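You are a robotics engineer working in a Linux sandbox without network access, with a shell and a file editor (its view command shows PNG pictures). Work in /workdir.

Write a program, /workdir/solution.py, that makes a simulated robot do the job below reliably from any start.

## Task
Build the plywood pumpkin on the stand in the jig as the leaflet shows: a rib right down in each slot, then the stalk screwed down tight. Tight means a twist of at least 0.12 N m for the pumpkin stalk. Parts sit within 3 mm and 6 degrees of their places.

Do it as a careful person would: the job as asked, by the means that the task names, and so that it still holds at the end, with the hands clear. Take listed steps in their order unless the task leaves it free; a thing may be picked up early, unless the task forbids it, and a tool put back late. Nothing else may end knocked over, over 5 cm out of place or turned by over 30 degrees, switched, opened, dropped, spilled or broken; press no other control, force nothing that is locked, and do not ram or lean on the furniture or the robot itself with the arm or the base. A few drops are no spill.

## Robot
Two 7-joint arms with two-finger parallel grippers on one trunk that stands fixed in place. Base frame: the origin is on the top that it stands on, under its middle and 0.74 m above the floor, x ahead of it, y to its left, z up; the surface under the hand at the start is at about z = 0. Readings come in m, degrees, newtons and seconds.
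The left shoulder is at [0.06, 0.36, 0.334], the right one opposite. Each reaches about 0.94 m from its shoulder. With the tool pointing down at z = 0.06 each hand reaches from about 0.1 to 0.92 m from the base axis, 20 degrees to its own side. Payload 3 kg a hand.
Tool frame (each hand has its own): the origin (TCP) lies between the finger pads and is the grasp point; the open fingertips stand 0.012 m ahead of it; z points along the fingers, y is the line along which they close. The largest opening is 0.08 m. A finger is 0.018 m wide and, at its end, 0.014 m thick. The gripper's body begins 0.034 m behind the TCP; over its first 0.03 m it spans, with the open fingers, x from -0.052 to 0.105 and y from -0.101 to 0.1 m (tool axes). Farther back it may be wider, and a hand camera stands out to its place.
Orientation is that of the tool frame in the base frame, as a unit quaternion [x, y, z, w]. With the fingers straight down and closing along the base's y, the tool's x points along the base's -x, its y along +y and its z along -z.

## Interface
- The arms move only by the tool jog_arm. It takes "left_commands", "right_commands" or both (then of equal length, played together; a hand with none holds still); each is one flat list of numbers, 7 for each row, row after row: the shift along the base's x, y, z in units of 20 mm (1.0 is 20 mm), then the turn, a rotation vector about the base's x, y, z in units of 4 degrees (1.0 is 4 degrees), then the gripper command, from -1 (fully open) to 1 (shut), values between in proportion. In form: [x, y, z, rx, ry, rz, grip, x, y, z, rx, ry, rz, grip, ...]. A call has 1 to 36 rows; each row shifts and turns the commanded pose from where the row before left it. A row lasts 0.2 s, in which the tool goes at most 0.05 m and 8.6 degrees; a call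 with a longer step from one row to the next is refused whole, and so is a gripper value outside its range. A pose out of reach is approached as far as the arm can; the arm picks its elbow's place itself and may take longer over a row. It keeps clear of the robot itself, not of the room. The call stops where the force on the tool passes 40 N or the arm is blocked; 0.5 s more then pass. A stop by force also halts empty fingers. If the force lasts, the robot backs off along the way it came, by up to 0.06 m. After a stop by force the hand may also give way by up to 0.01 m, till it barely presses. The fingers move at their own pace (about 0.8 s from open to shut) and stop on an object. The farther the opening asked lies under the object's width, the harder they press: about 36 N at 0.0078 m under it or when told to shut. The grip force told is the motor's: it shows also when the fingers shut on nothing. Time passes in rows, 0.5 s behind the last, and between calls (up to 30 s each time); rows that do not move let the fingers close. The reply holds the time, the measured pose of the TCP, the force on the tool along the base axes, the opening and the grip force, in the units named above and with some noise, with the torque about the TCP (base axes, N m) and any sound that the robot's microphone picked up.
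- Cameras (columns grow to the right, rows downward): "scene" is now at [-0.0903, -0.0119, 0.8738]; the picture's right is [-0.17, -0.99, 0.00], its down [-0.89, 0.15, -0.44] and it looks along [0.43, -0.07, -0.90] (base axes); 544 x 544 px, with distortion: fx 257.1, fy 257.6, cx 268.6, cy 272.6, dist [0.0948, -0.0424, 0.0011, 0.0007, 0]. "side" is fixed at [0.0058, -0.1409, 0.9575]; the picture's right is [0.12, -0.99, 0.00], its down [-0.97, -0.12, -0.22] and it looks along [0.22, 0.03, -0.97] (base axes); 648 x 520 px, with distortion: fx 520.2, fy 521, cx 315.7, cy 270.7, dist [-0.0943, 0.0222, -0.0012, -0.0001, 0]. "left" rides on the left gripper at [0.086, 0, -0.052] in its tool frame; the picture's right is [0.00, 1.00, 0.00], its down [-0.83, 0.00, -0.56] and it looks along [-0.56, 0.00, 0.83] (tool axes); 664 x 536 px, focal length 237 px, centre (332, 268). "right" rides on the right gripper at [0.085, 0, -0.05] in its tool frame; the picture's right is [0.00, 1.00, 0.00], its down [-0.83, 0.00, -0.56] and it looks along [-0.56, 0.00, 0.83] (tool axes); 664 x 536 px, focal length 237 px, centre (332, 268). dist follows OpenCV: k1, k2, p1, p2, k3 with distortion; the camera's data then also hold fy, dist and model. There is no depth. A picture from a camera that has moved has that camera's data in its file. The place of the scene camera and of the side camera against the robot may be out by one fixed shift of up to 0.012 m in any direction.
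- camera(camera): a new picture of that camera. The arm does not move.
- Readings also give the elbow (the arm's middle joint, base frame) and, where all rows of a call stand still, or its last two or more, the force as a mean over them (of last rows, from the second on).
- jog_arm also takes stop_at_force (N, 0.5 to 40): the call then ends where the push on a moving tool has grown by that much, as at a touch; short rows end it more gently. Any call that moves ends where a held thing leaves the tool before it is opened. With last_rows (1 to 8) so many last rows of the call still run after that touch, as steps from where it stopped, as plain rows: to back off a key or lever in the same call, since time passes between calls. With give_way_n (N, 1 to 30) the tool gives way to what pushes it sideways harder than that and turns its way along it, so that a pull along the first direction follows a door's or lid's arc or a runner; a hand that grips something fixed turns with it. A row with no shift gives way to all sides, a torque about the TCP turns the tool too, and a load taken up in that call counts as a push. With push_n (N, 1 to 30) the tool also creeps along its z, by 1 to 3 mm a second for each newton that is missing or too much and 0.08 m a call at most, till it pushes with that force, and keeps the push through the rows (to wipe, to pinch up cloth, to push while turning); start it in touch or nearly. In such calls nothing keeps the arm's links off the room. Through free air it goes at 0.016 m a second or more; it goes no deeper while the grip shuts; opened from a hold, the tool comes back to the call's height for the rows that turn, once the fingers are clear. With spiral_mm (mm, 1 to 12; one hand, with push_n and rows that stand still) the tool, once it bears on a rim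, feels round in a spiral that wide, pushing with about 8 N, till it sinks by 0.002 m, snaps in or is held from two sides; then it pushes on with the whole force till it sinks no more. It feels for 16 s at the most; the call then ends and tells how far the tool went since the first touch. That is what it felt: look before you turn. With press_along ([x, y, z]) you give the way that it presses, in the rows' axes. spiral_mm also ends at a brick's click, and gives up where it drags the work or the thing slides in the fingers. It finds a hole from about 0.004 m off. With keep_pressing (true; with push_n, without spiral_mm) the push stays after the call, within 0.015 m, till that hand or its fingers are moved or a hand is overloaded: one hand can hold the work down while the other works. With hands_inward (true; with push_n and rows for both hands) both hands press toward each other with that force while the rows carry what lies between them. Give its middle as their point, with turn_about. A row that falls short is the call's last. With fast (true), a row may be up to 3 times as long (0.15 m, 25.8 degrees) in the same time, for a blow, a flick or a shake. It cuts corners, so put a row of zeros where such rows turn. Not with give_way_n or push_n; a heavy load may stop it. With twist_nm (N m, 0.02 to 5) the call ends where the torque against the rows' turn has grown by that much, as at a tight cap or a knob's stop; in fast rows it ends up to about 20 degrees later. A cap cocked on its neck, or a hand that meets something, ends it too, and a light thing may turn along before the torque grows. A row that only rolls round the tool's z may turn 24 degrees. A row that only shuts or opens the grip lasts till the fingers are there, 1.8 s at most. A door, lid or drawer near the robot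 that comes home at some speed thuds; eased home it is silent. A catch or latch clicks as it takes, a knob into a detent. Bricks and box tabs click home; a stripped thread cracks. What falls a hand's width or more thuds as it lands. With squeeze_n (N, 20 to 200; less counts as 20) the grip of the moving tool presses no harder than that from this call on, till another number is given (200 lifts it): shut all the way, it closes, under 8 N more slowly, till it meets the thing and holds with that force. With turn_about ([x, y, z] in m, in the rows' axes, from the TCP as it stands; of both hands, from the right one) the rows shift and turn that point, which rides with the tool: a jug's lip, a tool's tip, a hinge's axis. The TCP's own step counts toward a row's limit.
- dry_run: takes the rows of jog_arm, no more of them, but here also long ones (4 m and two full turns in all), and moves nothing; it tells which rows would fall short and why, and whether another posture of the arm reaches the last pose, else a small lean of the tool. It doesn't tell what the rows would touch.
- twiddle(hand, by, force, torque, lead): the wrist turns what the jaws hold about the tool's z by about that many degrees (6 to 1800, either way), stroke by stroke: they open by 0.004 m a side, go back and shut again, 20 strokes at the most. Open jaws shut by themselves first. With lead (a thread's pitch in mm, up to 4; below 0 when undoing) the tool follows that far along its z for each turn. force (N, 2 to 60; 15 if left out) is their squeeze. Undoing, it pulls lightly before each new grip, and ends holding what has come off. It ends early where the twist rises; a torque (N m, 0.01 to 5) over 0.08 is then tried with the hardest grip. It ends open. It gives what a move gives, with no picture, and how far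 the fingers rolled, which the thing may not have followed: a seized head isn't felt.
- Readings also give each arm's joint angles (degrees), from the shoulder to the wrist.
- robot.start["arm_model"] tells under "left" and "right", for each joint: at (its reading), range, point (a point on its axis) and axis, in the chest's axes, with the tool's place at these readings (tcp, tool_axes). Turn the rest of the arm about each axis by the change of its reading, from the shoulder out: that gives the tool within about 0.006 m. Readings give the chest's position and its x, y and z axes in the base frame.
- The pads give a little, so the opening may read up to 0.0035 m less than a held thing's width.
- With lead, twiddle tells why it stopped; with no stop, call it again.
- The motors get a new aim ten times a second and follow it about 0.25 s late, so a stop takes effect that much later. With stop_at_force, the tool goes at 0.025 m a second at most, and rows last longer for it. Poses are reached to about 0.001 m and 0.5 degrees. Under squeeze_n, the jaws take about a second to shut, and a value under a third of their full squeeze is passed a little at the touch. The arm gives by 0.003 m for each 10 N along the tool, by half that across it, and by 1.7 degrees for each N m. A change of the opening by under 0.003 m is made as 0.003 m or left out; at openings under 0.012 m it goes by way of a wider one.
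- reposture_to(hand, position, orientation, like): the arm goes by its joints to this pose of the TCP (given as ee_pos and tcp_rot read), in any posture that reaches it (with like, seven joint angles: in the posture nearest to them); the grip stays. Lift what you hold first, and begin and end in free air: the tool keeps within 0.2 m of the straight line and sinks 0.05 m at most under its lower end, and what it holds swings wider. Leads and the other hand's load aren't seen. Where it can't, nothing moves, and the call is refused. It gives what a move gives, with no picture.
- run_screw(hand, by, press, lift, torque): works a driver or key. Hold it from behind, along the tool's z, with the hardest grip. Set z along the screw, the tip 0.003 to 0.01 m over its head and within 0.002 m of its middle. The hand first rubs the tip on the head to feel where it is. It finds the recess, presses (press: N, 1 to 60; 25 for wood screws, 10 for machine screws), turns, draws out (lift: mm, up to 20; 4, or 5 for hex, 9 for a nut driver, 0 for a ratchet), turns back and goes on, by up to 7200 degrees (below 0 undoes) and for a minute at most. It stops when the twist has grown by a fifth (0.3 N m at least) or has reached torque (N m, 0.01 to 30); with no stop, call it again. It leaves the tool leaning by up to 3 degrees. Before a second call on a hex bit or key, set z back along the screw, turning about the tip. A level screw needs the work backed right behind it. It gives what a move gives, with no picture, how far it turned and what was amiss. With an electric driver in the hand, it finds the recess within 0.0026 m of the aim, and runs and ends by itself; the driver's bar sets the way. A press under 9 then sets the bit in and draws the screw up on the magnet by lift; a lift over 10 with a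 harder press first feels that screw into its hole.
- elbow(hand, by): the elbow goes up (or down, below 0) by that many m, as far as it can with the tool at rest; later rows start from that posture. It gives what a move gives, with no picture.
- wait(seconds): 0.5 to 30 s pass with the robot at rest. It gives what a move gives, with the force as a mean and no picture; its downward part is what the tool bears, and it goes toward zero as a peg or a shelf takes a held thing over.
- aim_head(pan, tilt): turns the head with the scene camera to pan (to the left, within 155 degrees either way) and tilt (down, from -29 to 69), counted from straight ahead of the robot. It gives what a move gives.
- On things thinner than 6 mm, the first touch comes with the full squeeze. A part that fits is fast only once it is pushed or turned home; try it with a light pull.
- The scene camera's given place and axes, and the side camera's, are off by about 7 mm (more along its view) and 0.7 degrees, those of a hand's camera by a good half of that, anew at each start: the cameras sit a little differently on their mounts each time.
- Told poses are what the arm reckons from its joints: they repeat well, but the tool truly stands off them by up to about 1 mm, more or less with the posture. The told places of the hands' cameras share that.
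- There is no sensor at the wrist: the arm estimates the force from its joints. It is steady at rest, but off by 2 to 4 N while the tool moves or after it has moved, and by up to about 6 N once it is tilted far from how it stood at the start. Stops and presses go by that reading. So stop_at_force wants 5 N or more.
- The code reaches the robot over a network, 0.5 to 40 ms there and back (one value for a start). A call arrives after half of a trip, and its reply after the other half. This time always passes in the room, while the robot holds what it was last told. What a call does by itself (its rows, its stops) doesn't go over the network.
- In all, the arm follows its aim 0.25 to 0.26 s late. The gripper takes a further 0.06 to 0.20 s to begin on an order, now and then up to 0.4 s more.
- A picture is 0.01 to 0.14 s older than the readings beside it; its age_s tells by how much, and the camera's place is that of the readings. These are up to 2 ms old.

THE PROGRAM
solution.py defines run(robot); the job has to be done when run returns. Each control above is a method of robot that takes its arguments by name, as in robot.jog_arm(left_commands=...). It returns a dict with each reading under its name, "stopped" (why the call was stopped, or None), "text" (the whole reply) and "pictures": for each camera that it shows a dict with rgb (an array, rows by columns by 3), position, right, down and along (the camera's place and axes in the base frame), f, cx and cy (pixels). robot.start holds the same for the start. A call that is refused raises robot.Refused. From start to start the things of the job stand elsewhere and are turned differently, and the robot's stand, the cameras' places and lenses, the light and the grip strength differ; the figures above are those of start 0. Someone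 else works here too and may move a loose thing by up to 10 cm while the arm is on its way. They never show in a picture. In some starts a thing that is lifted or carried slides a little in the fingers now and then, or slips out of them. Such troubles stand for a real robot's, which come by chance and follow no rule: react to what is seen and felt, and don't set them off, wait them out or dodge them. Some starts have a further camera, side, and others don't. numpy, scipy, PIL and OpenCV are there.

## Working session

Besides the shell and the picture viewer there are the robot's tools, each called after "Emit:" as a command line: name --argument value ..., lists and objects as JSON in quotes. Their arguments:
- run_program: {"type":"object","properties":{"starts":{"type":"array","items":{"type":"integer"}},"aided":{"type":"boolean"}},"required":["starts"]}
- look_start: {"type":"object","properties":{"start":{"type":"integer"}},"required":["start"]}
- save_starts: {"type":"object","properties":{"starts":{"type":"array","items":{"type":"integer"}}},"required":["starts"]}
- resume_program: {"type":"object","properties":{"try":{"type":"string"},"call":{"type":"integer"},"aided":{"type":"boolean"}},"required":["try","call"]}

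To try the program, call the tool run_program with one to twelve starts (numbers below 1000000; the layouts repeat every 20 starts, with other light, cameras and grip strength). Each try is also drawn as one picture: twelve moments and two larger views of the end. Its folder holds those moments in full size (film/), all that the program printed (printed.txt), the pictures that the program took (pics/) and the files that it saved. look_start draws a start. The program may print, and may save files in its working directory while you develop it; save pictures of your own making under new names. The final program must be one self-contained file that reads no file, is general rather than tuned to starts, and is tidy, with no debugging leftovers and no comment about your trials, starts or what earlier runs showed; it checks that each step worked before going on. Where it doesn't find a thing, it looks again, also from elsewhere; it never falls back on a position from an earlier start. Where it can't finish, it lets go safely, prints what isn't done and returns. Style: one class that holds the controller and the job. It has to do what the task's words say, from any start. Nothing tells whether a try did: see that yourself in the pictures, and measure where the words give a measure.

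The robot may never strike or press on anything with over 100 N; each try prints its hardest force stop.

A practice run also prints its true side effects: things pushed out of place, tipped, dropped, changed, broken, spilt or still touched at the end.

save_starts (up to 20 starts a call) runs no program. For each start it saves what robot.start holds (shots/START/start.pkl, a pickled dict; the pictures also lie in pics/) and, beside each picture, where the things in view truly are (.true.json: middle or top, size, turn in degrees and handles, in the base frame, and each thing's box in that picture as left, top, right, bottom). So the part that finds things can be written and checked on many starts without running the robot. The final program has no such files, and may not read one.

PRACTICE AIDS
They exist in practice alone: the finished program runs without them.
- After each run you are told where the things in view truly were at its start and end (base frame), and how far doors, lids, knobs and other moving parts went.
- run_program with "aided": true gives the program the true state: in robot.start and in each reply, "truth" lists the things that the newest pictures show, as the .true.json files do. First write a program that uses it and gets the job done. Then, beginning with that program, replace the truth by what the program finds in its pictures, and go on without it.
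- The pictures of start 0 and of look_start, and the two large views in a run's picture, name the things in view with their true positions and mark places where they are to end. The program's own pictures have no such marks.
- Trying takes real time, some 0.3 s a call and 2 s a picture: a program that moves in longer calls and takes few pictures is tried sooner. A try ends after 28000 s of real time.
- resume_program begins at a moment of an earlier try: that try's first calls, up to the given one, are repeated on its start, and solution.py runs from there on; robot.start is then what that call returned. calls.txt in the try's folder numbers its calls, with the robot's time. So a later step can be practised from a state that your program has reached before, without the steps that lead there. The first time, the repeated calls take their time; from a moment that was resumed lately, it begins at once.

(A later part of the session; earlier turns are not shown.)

```bash
cd /workdir; ls; wc -l vis.py ctl.py foot.py dev.py; cat mk.sh; cat vis.py
```

```text
ba.py
ctl.py
d0.npy
dev.py
ex1.py
ex2.py
ex3.py
ex4.py
ex5.py
ex6.py
foot.py
geo.py
lib0.py
mk.sh
pics
refine.py
runs
shapes.py
shots
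show.py
solution.py
start0
t1.py
t2.py
t3.py
t4.py
t5.py
t6.py
t7.py
t8.py
th.npy
v
vis.py
  589 vis.py
  538 ctl.py
   41 foot.py
   43 dev.py
 1211 total
#!/bin/sh
# mk.sh dev | final
cd /workdir
if [ "$1" = final ]; then cat vis.py ctl.py | grep -v '# DEV$' > solution.py; else cat vis.py ctl.py $2 foot.py > solution.py; fi
python -c "import solution" && wc -l solution.py
"""Builds the plywood pumpkin: six ribs into the stand, then the stalk screwed down tight."""
from types import SimpleNamespace as Record

import cv2
import numpy as np
from scipy.linalg import block_diag
from scipy.spatial.transform import Rotation

MM = 0.001
DEG = np.pi / 180
UP = np.array([0.0, 0.0, 1.0])


# ---------------------------------------------------------------- poses (4 x 4 matrices)

def pose_of(position=(0, 0, 0), rotation=np.eye(3)):
    pose = np.eye(4)
    pose[:3, :3] = rotation
    pose[:3, 3] = position
    return pose


def turn(axis, degrees):
    return Rotation.from_rotvec(np.asarray(axis, float) * degrees * DEG).as_matrix()


def spin(degrees):
    return pose_of(rotation=turn(UP, degrees))


def shifted(pose, by):
    return pose_of(pose[:3, 3] + by, pose[:3, :3])


def inverse(pose):
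    return pose_of(-pose[:3, 3] @ pose[:3, :3], pose[:3, :3].T)


def apply(pose, points):
    return np.asarray(points) @ pose[:3, :3].T + pose[:3, 3]


def nudged(pose, step):
    """The pose after a shift and a turn (six numbers) in its own axes."""
    return pose @ pose_of(step[:3], Rotation.from_rotvec(step[3:]).as_matrix())


def offset(start, end):
    """The six numbers that nudge start onto end."""
    change = inverse(start) @ end
    return np.r_[change[:3, 3], Rotation.from_matrix(change[:3, :3]).as_rotvec()]


def heading(vector):
    return np.arctan2(vector[1], vector[0]) / DEG


def wrap(degrees, period=360):
    return (degrees + period / 2) % period - period / 2


def belief(shift_mm, turn_degrees, pivot=(0, 0, 0)):
    """The inverse covariance of a pose whose pivot may shift, and which may turn, by so much in its own axes."""
    lever = np.eye(6)
    lever[:3, 3:] = np.cross(np.eye(3), np.asarray(pivot, float)).T
    lever /= np.r_[np.broadcast_to(shift_mm, 3) * MM, np.broadcast_to(turn_degrees, 3) * DEG][:, None]
    return lever.T @ lever


# ---------------------------------------------------------------- shapes (outlines in mm)

def prism(rings, low, high, edges=('top', 'bottom', 'sides'), frame=np.eye(4), pitch=2.0):
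    """An outline (anticlockwise, holes clockwise) drawn out along z, with samples of the named edges.

    A sample holds a point, the edge's direction and the normals of the two faces that meet there.
    """
    rings = [np.asarray(ring, float) for ring in rings]
    corner, size, cell = rings[0].min(0) - 4, np.ptp(rings[0], axis=0) + 8, 0.25
    filled = np.zeros(np.ceil(size[::-1] / cell).astype(int) + 1, np.uint8)
    cv2.fillPoly(filled, [np.round((ring - corner) / cell * 16).astype(np.int32) for ring in rings], 1, shift=4)
    depth = cv2.distanceTransform(filled, cv2.DIST_L2, 5) - cv2.distanceTransform(1 - filled, cv2.DIST_L2, 5)
    samples = []
    for ring in rings:
        for before, start, end in zip(np.roll(ring, 1, 0), ring, np.roll(ring, -1, 0)):
            length = np.linalg.norm(end - start)
            along = np.r_[(end - start) / length, 0]
            arriving = np.r_[(start - before) / np.linalg.norm(start - before), 0]
            side = np.cross(along, UP)
            count = max(1, round(length / pitch))
            for part in (np.arange(count) + 0.5) / count:
                point = start + part * (end - start)
                samples += [([*point, z], along, side, face) for name, z, face
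                            in (('top', high, UP), ('bottom', low, -UP)) if name in edges]
            count = max(3, round((high - low) / pitch)) if 'sides' in edges else 0
            for part in (np.arange(count) + 1) / (count + 1):
                samples.append(([*start, low + part * (high - low)], UP, np.cross(arriving, UP), side))
    samples = np.array(samples).reshape(-1, 4, 3) @ frame[:3, :3].T
    samples[:, 0] = samples[:, 0] * MM + frame[:3, 3]
    corners = np.array([apply(frame, np.c_[rings[0], np.full(len(rings[0]), z)] * MM) for z in (low, high)])
    return Record(samples=samples, corners=corners, to_local=inverse(frame), depth=depth * cell * MM, cell=cell * MM,
                  low=np.r_[corner, low] * MM, high=np.r_[corner + size, high] * MM)


def circle(radius, count=36, phase=0.0):
    angles = (np.arange(count) * 360 / count + phase) * DEG
    return radius * np.c_[np.cos(angles), np.sin(angles)]


def box(x0, x1, y0, y1):
    return np.array([[x0, y0], [x1, y0], [x1, y1], [x0, y1]], float)


def turned(outline, degrees):
    return np.asarray(outline) @ turn(UP, degrees)[:2, :2].T


def depth_inside(solid, points):
    """How deep points, given in the solid's axes, lie inside its outline."""
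    cells = np.rint((points[..., :2] - solid.low[:2]) / solid.cell).astype(int)
    rows, columns = solid.depth.shape
    return solid.depth[cells[..., 1].clip(0, rows - 1), cells[..., 0].clip(0, columns - 1)]


def hidden_by(solid, pose, points, eye, slack=0.35 * MM):
    """Which of the points the solid hides from the eye."""
    to_local = solid.to_local @ inverse(pose)
    start = apply(to_local, points)
    ray = apply(to_local, eye) - start
    ray[np.abs(ray) < 1e-9] = 1e-9
    a, b = (solid.low + [0, 0, slack] - start) / ray, (solid.high - [0, 0, slack] - start) / ray
    enter, leave = np.minimum(a, b).max(1).clip(0), np.maximum(a, b).min(1).clip(None, 1)
    hidden = leave > enter
    parts = enter[hidden, None] + (leave - enter)[hidden, None] * np.linspace(0, 1, 24)
    way = start[hidden, None] + parts[..., None] * ray[hidden, None]
    hidden[hidden] = (depth_inside(solid, way) > slack).any(1)
    return hidden


SLOT_HEADINGS = np.arange(30, 360, 60)
BASE_TOP, HUB_TOP, STUD_TOP = 21.3, 117.7, 127.0


def stand_shape():
    """The square base with its slots, the post, the notched hub and the stud."""
    slots = [turned(box(33.8, 55.2, -4.25, 4.25)[::-1], angle) for angle in SLOT_HEADINGS]
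    arc = np.linspace(9.1, 50.9, 6) * DEG
    sector = np.r_[[[11.6, -4.25], [11.6, 4.25]], 26.9 * np.c_[np.cos(arc), np.sin(arc)]]
    return [prism([box(-65.9, 65.9, -65.9, 65.9)] + slots, 0, BASE_TOP, ['top']),
            prism([circle(7.5)], BASE_TOP, 103.8, []),
            prism([np.vstack([turned(sector, angle) for angle in SLOT_HEADINGS])], 103.8, HUB_TOP),
            prism([circle(3.05, 16)], HUB_TOP, STUD_TOP - 1, ['sides'])]


# A rib's axes are those of its slot: x outward from the stand's middle, z up from the table.
RIB_OUTLINE = np.array([
    [12.3, 105.3], [14.2, 104.1], [42.2, 103.0], [46.6, 101.9], [51.0, 99.2], [55.1, 94.4], [58.2, 88.2],
    [60.2, 80.6], [61.0, 71.7], [60.1, 62.1], [57.5, 53.4], [53.9, 47.2], [49.2, 42.8], [44.2, 40.7],
    [38.4, 40.1], [27.8, 37.2], [27.8, 22.0], [34.5, 22.0], [34.5, 10.8], [35.5, 9.6], [53.5, 9.6],
    [54.5, 10.8], [54.5, 22.0], [61.8, 22.0], [66.4, 23.8], [69.8, 26.3], [71.5, 29.1], [77.1, 35.6],
    [81.1, 42.9], [84.3, 51.6], [86.3, 61.6], [87.2, 72.9], [86.5, 84.3], [84.7, 93.2], [82.3, 101.0],
    [78.8, 108.2], [74.6, 114.3], [69.6, 119.1], [63.8, 122.5], [57.9, 124.0], [51.9, 124.5], [46.1, 124.0],
    [41.5, 123.4], [30.6, 117.2], [12.3, 117.1]])
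RIB_PLANE = pose_of(rotation=turn([1, 0, 0], 90))
RIB = [prism([RIB_OUTLINE], -3.97, 3.97, frame=RIB_PLANE)]
SLIM_RIB = prism([RIB_OUTLINE], -3.7, 3.7, [], RIB_PLANE)  # for drawing, which adds half a pixel all round
SLOTTED_RIB = RIB + [prism([box(15, 80, -25, 25)], 0, 20.5, [])]
TENON, RIB_MIDDLE, TONGUE = np.array([[44.5, 0, 15], [60, 0, 72], [18, 0, 110]]) * MM
STAND = stand_shape()
STALK = [prism([circle(25.05)], 0, 2.8, ['top', 'bottom']),
         prism([circle(15.0, 6, 3.5)], 7.9, 8.9, ['bottom']),
         prism([circle(12.0, 6)], 2.8, 14.0, []),
         prism([circle(12.0, 6)], 14.0, 38.3, ['sides']),
         prism([circle(11.55, 6, -3.5)], 38.3, 41.7, ['top'])]


def finger(side, opening):
    """The room that one finger takes, in the tool's axes."""
    outline = np.array([[-1, 15], [-1, -14], [10, -45], [44, -45], [19, -3], [17, 15]], float)
    outline = (outline + [opening / MM / 2, 0]) * [side, 1]
    return prism([outline], -12, 12, (), pose_of(rotation=np.array([[0, 0, 1], [1, 0, 0], [0, 1, 0.0]])))


# ---------------------------------------------------------------- pictures

def white_of(picture):
    """The log colour of the gripper's grey body, which fills the lowest rows of a hand camera's picture."""
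    return np.log(np.median(picture['rgb'][-14:, 100:-100], (0, 1)) + 8.0)


def ramp(values, low, high):
    return ((values - low) / (high - low)).clip(0, 1).astype(np.float32)


def make_view(picture, white, mount, tool, opening):
    """A hand camera's picture, cut off above the gripper's body, with maps of the colours that matter."""
    axes = Rotation.from_matrix(np.stack([picture['right'], picture['down'], picture['along']], 1)).as_matrix()
    rgb = cv2.GaussianBlur(np.asarray(picture['rgb'][:445], np.float32), (0, 0), 0.6)
    red, green, blue = np.moveaxis(np.log(cv2.GaussianBlur(rgb, (0, 0), 0.6) + 8) - white, 2, 0)
    orange = ramp(red - green, 0.38, 0.52)
    view = Record(rgb=rgb, told=pose_of(picture['position'], axes), error=np.zeros(6), f=picture['f'],
                  centre=np.array([picture['cx'], picture['cy']], float), tool=tool,
                  hand=Record(shape=[finger(1, opening), finger(-1, opening)], pose=tool),
                  light=green.astype(np.float32), orange=orange, wood=ramp(red - green, 0.0, 0.08) * (1 - orange),
                  olive=ramp(green - blue, 0.2, 0.3) * ramp(green - red, -0.03, 0.03))
    view.clear = 1 - outline_of(view, camera_of(view, mount), [view.hand])
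    view.clear[[0, -1]] = view.clear[:, [0, -1]] = 0
    return view


def camera_of(view, mount):
    return nudged(nudged(view.told, mount), view.error)


def draw_solid(mask, corners):
    """Fills in a solid, given the pixels of the corners of its two faces."""
    low, high = np.rint(corners.clip(-2000, 2000) * 8).astype(np.int32)
    cv2.fillPoly(mask, [low], 1, shift=3)
    for face in np.stack([low, high, np.roll(high, 1, 0), np.roll(low, 1, 0)], 1):
        cv2.fillConvexPoly(mask, face, 1, shift=3)
    return cv2.fillPoly(mask, [high], 1, shift=3)


def outline_of(view, camera, things):
    """A map that is 1 where the things stand in the picture."""
    covered = np.zeros(view.rgb.shape[:2], np.uint8)
    for thing in things:
        for solid in thing.shape:
            corners = apply(thing.pose, solid.corners)
            if ((corners - camera[:3, 3]) @ camera[:3, 2]).min() > 0.005:
                draw_solid(covered, project(view, camera, corners))
    return covered.astype(np.float32)


def project(view, camera, points):
    local = (points - camera[:3, 3]) @ camera[:3, :3]
    return local[..., :2] / local[..., 2:].clip(1e-3) * view.f + view.centre


def in_picture(view, pixels, margin=4):
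    rows, columns = view.rgb.shape[:2]
    return ((pixels > margin) & (pixels < [columns - 1 - margin, rows - 1 - margin])).all(-1)


def read(image, pixels):
    """The image's values at pixels (an array of any shape, columns and rows last)."""
    flat = np.asarray(pixels, np.float32).reshape(-1, 2)
    padded = np.resize(flat, (len(flat) // 512 + 1, 512, 2))
    values = cv2.remap(image, padded, None, cv2.INTER_LINEAR, borderMode=cv2.BORDER_REPLICATE)
    return values.reshape(-1, *image.shape[2:])[:len(flat)].reshape(*pixels.shape[:-1], *image.shape[2:])


def visible(points, eye, things):
    seen = np.ones(len(points), bool)
    for thing in things:
        for solid in thing.shape:
            seen[seen] = ~hidden_by(solid, thing.pose, points[seen], eye)
    return seen


def visible_edges(view, camera, thing, others):
    """The thing's edge samples that the view shows, and which of them lie on its silhouette."""
    samples = np.concatenate([solid.samples for solid in thing.shape])
    sight = apply(inverse(thing.pose), camera[:3, 3]) - samples[:, 0]
    sight /= np.linalg.norm(sight, axis=1, keepdims=True)
    first, second = (samples[:, 2] * sight).sum(1), (samples[:, 3] * sight).sum(1)
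    sharp = (samples[:, 2] * samples[:, 3]).sum(1) < 0.87
    silhouette = (first > 0) != (second > 0)
    convex = (np.cross(samples[:, 2], samples[:, 3]) * samples[:, 1]).sum(1) > 0
    convex |= np.abs((samples[:, 2] * samples[:, 3]).sum(1)) < 1e-6
    keep = (silhouette & convex) | (sharp & (first > 0.2) & (second > 0.2))
    keep &= np.abs((samples[:, 1] * sight).sum(1)) < 0.97
    keep &= in_picture(view, project(view, camera, apply(thing.pose, samples[:, 0])))
    keep[keep] = visible(apply(thing.pose, samples[keep, 0]), camera[:3, 3], [thing, view.hand] + others)
    return samples[keep], silhouette[keep]


def find_edges(view, camera, thing, others, reach):
    """For each visible edge sample, the likeliest edge in the picture across it, within reach pixels."""
    samples, silhouette = visible_edges(view, camera, thing, others)
    if not len(samples):
        return None
    pixels, ahead, beside = (project(view, camera, apply(thing.pose, samples[:, 0] + step * 1e-4))
                             for step in (0, samples[:, 1], samples[:, 2] + samples[:, 3]))
    along = ahead - pixels
    spacing = np.linalg.norm(along, axis=1) * 20
    along /= np.linalg.norm(along, axis=1, keepdims=True)
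    across = along[:, ::-1] * [1, -1]
    across *= np.where((across * (beside - pixels)).sum(1) < 0, -1, 1)[:, None]
    steps = np.arange(-reach - 1.5, reach + 1.6, 0.5)
    line = pixels[:, None] + steps[:, None] * across[:, None]
    profile = sum(read(view.rgb, line + shift * along[:, None]) for shift in (-1, 0, 1)) / 3
    change = profile[:, 2:] - profile[:, :-2]
    level = profile.mean((1, 2))[:, None] + 20
    strength = np.linalg.norm(change + 1.5 * (change - change.mean(2, keepdims=True)), axis=2) / level
    steps = steps[2:-2]
    before, middle, after = strength[:, :-2], strength[:, 1:-1], strength[:, 2:]
    merit = np.minimum(middle, 0.15 + 0.3 * middle) * np.exp(-0.5 * (steps / (0.7 * reach)) ** 2)
    best = np.where((middle >= before) & (middle > after), merit, 0).argmax(1)
    before, middle, after = (values[np.arange(len(best)), best] for values in (before, middle, after))
    found = (middle >= before) & (middle > after) & (middle > 0.05)
    distance = steps[best] + 0.25 * (before - after) / np.minimum(before - 2 * middle + after, -1e-9) * found
    share = np.minimum(spacing / 2, 1) * np.where(silhouette, 1, 0.5)
    return Record(points=samples[:, 0], across=across, pixels=pixels + distance[:, None] * across, share=share,
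                  weight=found * share * np.minimum(middle / 0.25, 1), found=found, miss=-distance,
< truncated lines 350-354 >
... misses in pixels, and how they change with a nudge of the thing and of the camera."""
    local = apply(inverse(camera) @ thing.pose, edges.points)
    miss = ((local[:, :2] / local[:, 2:] * view.f + view.centre - edges.pixels) * edges.across).sum(1)
    slope = np.c_[edges.across, -(edges.across * local[:, :2]).sum(1) / local[:, 2]] * view.f / local[:, 2:]
    own = slope @ (camera[:3, :3].T @ thing.pose[:3, :3])
    return miss, np.c_[own, np.cross(edges.points, own)], -np.c_[slope, np.cross(local, slope)]


def make_thing(shape, pose, shift_mm, turn_degrees, pivot=(0, 0, 0)):
    """A part that is expected at a pose, give or take a shift of its pivot and a turn about it."""
    return Record(shape=shape, pose=pose, expected=pose, belief=belief(shift_mm, turn_degrees, pivot),
                  match=0.0, seen=0.0, edges=[])


def fit(views, things, mount, others=(), reaches=(4, 3, 2), calibrate=False):
    """Moves the things till their edges meet those in the pictures.

    Leaves in each thing's .match the share of its visible edges that were found where they should be.
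    With calibrate, the camera's mount and each view's own small error are fitted too. Returns the mount.
    """
    count = len(things)
    beliefs = [thing.belief for thing in things]
    beliefs += [belief(5, 0.5)] + [belief(0.25, 0.04)] * len(views) if calibrate else []
    found = []
    for reach in reaches:
        found = [(v, t, find_edges(view, camera_of(view, mount), thing,
                                   [other for other in [*things, *others] if other is not thing], reach))
                 for v, view in enumerate(views) for t, thing in enumerate(things)]
        found = [entry for entry in found if entry[2]]
        for scale in np.array([0.5, 0.3, 0.2, 0.2]) * reach:
            state = [offset(thing.expected, thing.pose) for thing in things]
            state += [mount] + [view.error for view in views] if calibrate else []
            normal = block_diag(*beliefs)
            pull = normal @ np.concatenate(state)
            for v, t, edges in found:
                edges.miss, by_thing, by_camera = edge_equations(views[v], camera_of(views[v], mount), things[t], edges)
                weight = edges.weight / (1 + (edges.miss / scale) ** 2) ** 2 / (scale + 0.3) ** 2
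                blocks = np.array([t, count, count + 1 + v] if calibrate else [t])
                index = (blocks[:, None] * 6 + np.arange(6)).ravel()
                slopes = np.c_[by_thing, by_camera, by_camera][:, :len(index)]
                normal[np.ix_(index, index)] += slopes.T @ (slopes * weight[:, None])
                pull[index] += slopes.T @ (weight * edges.miss)
            step = -np.linalg.solve(normal, pull).reshape(-1, 6)
            for thing, change in zip(things, step):
                thing.pose = nudged(thing.pose, change)
            if calibrate:
                mount = mount + step[count]
                for view, change in zip(views, step[count + 1:]):
                    view.error = view.error + change
    for t, thing in enumerate(things):
        thing.edges = [edges for _, index, edges in found if index == t]
        thing.seen = sum(edges.share.sum() for edges in thing.edges)
        met = sum(edges.share[edges.found & (np.abs(edges.miss) < 0.8)].sum() for edges in thing.edges)
        thing.match = met / (thing.seen + 5)
    return mount


# ---------------------------------------------------------------- finding the parts

CELL = 2 * MM


def table_grid(middle, half, height, cell=CELL):
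    xs, ys = (np.arange(m - half, m + half, cell) for m in middle[:2])
    return np.stack([*np.meshgrid(xs, ys, indexing='ij'), np.full((len(xs), len(ys)), height)], -1)


def colour_at(views, mount, colour, points):
    """How well the views that show the points agree that they have that colour (a map for each view)."""
    total = count = 0
    for view, image in zip(views, colour):
        pixels = project(view, camera_of(view, mount), points)
        shown = read(view.clear, pixels)
        total, count = total + shown * read(image, pixels), count + shown
    return total / np.maximum(count, min(len(views), 2))


def peaks(score, count, radius):
    """The indices of the highest local maxima, at least radius cells apart."""
    score = score.copy()
    for _ in range(count):
        index = np.unravel_index(score.argmax(), score.shape)
        yield index
        cv2.circle(score, (int(index[1]), int(index[0])), radius, float(score.min()), -1)


def best_turn(scores):
    """Of (angle, map) pairs, the best value in each cell and the angle that gave it."""
    best = angles = None
    for angle, score in scores:
        if best is None:
            best, angles = score, np.full(score.shape, float(angle))
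        angles[score > best] = angle
        best = np.maximum(best, score)
    return best, angles


def correlate(image, points, weights):
    """The weighted sum of the image at the points (m), laid out round each of its cells."""
    cells = np.rint(np.asarray(points) / CELL).astype(int)
    half = np.abs(cells).max()
    kernel = np.zeros((2 * half + 1,) * 2, np.float32)
    np.add.at(kernel, tuple((cells + half).T), weights)
    return cv2.filter2D(image, -1, kernel, borderType=cv2.BORDER_CONSTANT)


def find_stand(view, mount, middle, half):
    """The empty stand in one view: a wooden square with six dark slots. None if it is not there."""
    grid = table_grid(middle, half, BASE_TOP * MM)
    light, wood = (colour_at([view], mount, [image], grid) for image in (view.light, view.wood + view.orange))
    dark = cv2.morphologyEx(light, cv2.MORPH_BLACKHAT, np.ones((9, 9), np.uint8)).clip(0, 0.8) / 0.8 * wood
    dark, wood = cv2.GaussianBlur(dark, (0, 0), 0.7), cv2.GaussianBlur(wood, (0, 0), 1.5)
    slots = np.vstack([turned([[r, 0] for r in range(37, 54, 2)], angle) for angle in SLOT_HEADINGS]) * MM
    corners = box(-1, 1, -1, 1) * MM

    def score(angle):
        total = correlate(dark, turned(slots, angle), 1) - correlate(dark, turned(slots, angle + 30), 1)
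        square = correlate(wood, turned(corners * 58, angle), 1) - correlate(wood, turned(corners * 78, angle), 1)
        return total / len(slots) + square / 8

    best, angles = best_turn((angle, score(angle)) for angle in range(-90, 90, 3))
    stands = []
    for index in peaks(best, 3, 10):
        stands.append(make_thing(STAND, pose_of(grid[index] * [1, 1, 0], turn(UP, angles[index])), 6, [0.5, 0.5, 4]))
        fit([view], stands[-1:], mount, reaches=(4, 3, 2, 2))
    stand = max(stands, key=lambda thing: thing.match)
    return stand if stand.match > 0.55 and stand.seen > 60 else None


def inner_points(solid, pitch, margin):
    """Points spread over the middle plane of a solid."""
    low, high = solid.low, solid.high
    grid = np.stack(np.meshgrid(*(np.arange(low[i], high[i], pitch) for i in (0, 1)), (low[2] + high[2]) / 2), -1)
    return apply(inverse(solid.to_local), grid[depth_inside(solid, grid) > margin])


RIB_POINTS = inner_points(RIB[0], 6 * MM, 2 * MM)


def colour_share(views, mount, thing, points, colour, others=()):
    """The share of a thing's points that have its colour, wherever nothing else stands before them."""
    points, values = apply(thing.pose, points), [np.zeros(3)]
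    for view in views:
        camera = camera_of(view, mount)
        pixels = project(view, camera, points)
        shown = in_picture(view, pixels) & visible(points, camera[:3, 3], [view.hand, *others])
        values.append(read(getattr(view, colour), pixels[shown]))
    return float(np.concatenate(values).mean())


def find_standing_ribs(views, mount, middle, half, others):
    """The ribs that stand upright in slots."""
    heights = RIB_POINTS[:, 2].round(4)
    layers = [(colour_at(views, mount, [view.orange for view in views], table_grid(middle, half, height)),
               RIB_POINTS[heights == height, :2] - [0.06, 0]) for height in np.unique(heights[heights > 0.025])[::2]]
    count = sum(len(points) for _, points in layers)

    def score(angle):
        return sum(correlate(image, turned(np.r_[points, points + [0, 0.012], points - [0, 0.012]], angle),
                             np.repeat([1, -0.3, -0.3], len(points))) for image, points in layers) / count

    best, angles = best_turn((angle, score(angle)) for angle in range(0, 360, 6))
    grid, ribs = table_grid(middle, half, 0), []
    for index in peaks(best, 10, 18):
        pose = pose_of(grid[index], turn(UP, angles[index])) @ pose_of([-0.06, 0, 0])
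        ribs.append(make_thing(SLOTTED_RIB, pose, [5, 5, 0.5], [1, 1, 5], TENON))
        fit(views, ribs[-1:], mount, others, reaches=(6, 4, 3))
    ribs = [rib for rib in ribs if colour_share(views, mount, rib, RIB_POINTS[heights > 0.025], 'orange', others) > 0.8]
    fit(views, ribs, mount, others, reaches=(3, 2))
    return [rib for rib in ribs if rib.match > 0.55]


def overlap(view, camera, solid, pose, evidence):
    """The sum of the evidence over the pixels that a solid would cover."""
    corners = project(view, camera, apply(pose, solid.corners))
    x0, y0 = np.maximum(corners.min((0, 1)), 0).astype(int)
    x1, y1 = np.maximum(corners.max((0, 1)) + 2, 0).astype(int)
    patch = evidence[y0:y1, x0:x1]
    return patch[draw_solid(np.zeros(patch.shape, np.uint8), corners - [x0, y0]) > 0].sum() if patch.size else 0.0


def climb(score, poses, pivot, shift_mm, turn_degrees, rounds=10, count=100):
    """A random search that starts from the poses and narrows in; gives the best few, the very best first."""
    random, pivot = np.random.default_rng(0), pose_of(pivot)
    spread = np.r_[np.broadcast_to(shift_mm, 3) * MM, np.broadcast_to(turn_degrees, 3) * DEG]
    ranked = sorted(((score(pose), pose) for pose in poses), key=lambda entry: -entry[0])[:16]
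    for width in np.geomspace(1, 0.2, rounds):
        for k in range(count):
            place = k % len(ranked)
            pose = nudged(ranked[place][1] @ pivot, random.normal(size=6) * spread * width) @ inverse(pivot)
            value = score(pose)
            if value > ranked[place][0]:
                ranked[place] = (value, pose)
        ranked = sorted(ranked, key=lambda entry: -entry[0])[:max(3, int(len(ranked) * 0.8))]
    return [pose for _, pose in ranked]


def rib_evidence(view, mount, others):
    """Above zero where a rib shows that is not among the others, below zero where none can be."""
    ribs = [other for other in others if other.shape[0] is RIB[0]]
    known = cv2.dilate(outline_of(view, camera_of(view, mount), ribs), np.ones((5, 5), np.uint8))
    return ((2 * view.orange - 1) * view.clear + (view.orange + view.wood) * (1 - view.clear)) * (1 - known)


def ends_met(rib):
    """The share of the short edges across a rib's thickness that are where they should be."""
    misses = np.concatenate([[9]] + [np.where(e.found, np.abs(e.miss), 9)[e.crosswise] for e in rib.edges])
    return (misses < 1.2).mean()


def find_held_rib(view, mount, expected, others):
    """A rib that has slid in the fingers, which keep it in its plane."""
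    camera, evidence = camera_of(view, mount), rib_evidence(view, mount, others)
    pivot = apply(inverse(expected), view.tool[:3, 3])
    starts = [expected @ pose_of(pivot + [x * MM, 0, z * MM], turn([0, 1, 0], angle)) @ pose_of(-pivot)
              for x in range(-24, 25, 8) for z in range(-24, 9, 8) for angle in range(-42, 43, 6)]
    poses = climb(lambda pose: overlap(view, camera, SLIM_RIB, pose, evidence), starts, pivot, [4, 0, 4], [0, 4, 0],
                  rounds=12, count=200)
    nearer = camera[:3, 3] - apply(expected, TONGUE)
    nearer -= expected[:3, 1] * (nearer @ expected[:3, 1])
    poses = [expected] + [shifted(pose, nearer * part) for pose in poses for part in (-0.06, 0, 0.06)]
    ribs = [make_thing(RIB, pose, [4, 0.7, 4], [0.7, 4, 0.7], pivot) for pose in poses]
    for rib in ribs:
        fit([view], [rib], mount, others, reaches=(5, 4, 3, 2, 2))
    return max(ribs, key=lambda rib: rib.match ** 2 * (2 + ends_met(rib))
               * overlap(view, camera, SLIM_RIB, rib.pose, evidence))


def ring(radius, height, count):
    return np.c_[circle(radius, count), np.full(count, height)] * MM


DISC_POINTS = ring(21, 4, 16)
PEG_POINTS = np.vstack([ring(7, height, 5) for height in (20, 27, 34, 40)])


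def fit_stalk(views, mount, pose, others, shift_mm, tilt_degrees, reaches=(5, 3, 2)):
    """Fits the stalk near a pose, trying every turn of its six-sided peg. None if it is not there."""
    tilt = [*np.broadcast_to(tilt_degrees, 2), 15]
    tries = [make_thing(STALK, pose, shift_mm, tilt) for _ in range(3)]
    for stalk, angle in zip(tries, (0, 20, -20)):
        stalk.pose = pose @ spin(angle)
        fit(views, [stalk], mount, others, reaches)
    stalk = max(tries, key=lambda thing: thing.match)
    peg = Record(shape=STALK[1:], pose=stalk.pose)
    stalk.disc = colour_share(views, mount, stalk, DISC_POINTS, 'olive', [peg, *others])
    stalk.peg = colour_share(views, mount, stalk, PEG_POINTS, 'wood', [Record(shape=STALK[:1], pose=stalk.pose), *others])
    return stalk if stalk.match > 0.45 and stalk.disc > 0.4 and stalk.peg > 0.55 else None


def stalk_score(views, mount):
    """A function that tells how well a pose of the stalk covers the stalk's colours in the views."""
    maps = [(view, camera_of(view, mount), (2 * view.olive - 1) * (1 - view.wood) * view.clear,
             (view.wood - 0.7) * (1 - view.olive) * view.clear) for view in views]
    return lambda pose: sum(overlap(view, camera, STALK[0], pose, disc) + overlap(view, camera, STALK[3], pose, peg)
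                            for view, camera, disc, peg in maps)


LYING_STALK = pose_of([0, 0, 23.6 * MM], turn([0, 1, 0], 109))


def find_stalk(views, mount, middle, half, others):
    """The stalk, standing or lying. None if the views do not show it."""
    score, grid = stalk_score(views, mount), table_grid(middle, half, 0)
    olive = np.maximum(*(colour_at(views, mount, [view.olive for view in views], grid + height * UP)
                         for height in (0.003, 0.024)))
    olive = cv2.GaussianBlur(olive, (0, 0), 7)
    for index in peaks(olive, 4, 25):
        if olive[index] < 0.04:
            break
        place = pose_of(grid[index])
        standing = climb(score, [place], [0, 0, 0], [7, 7, 0], 0, rounds=6, count=16)[0]
        stalk = fit_stalk(views, mount, standing, others, [4, 4, 0.5], 0.3)
        if stalk is None or stalk.match < 0.6:
            starts = [place @ spin(angle) @ rest for angle in range(0, 360, 20)
                      for rest in (LYING_STALK, pose_of([0, 0, 0.02], turn([0, 1, 0], 30)))]
            tilted = fit_stalk(views, mount, climb(score, starts, [0, 0, 0], 6, [12, 12, 0])[0], others, 4, 8)
            stalk = max([stalk, tilted], key=lambda thing: thing.match if thing else 0)
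        if stalk:
            return stalk
    return None
```

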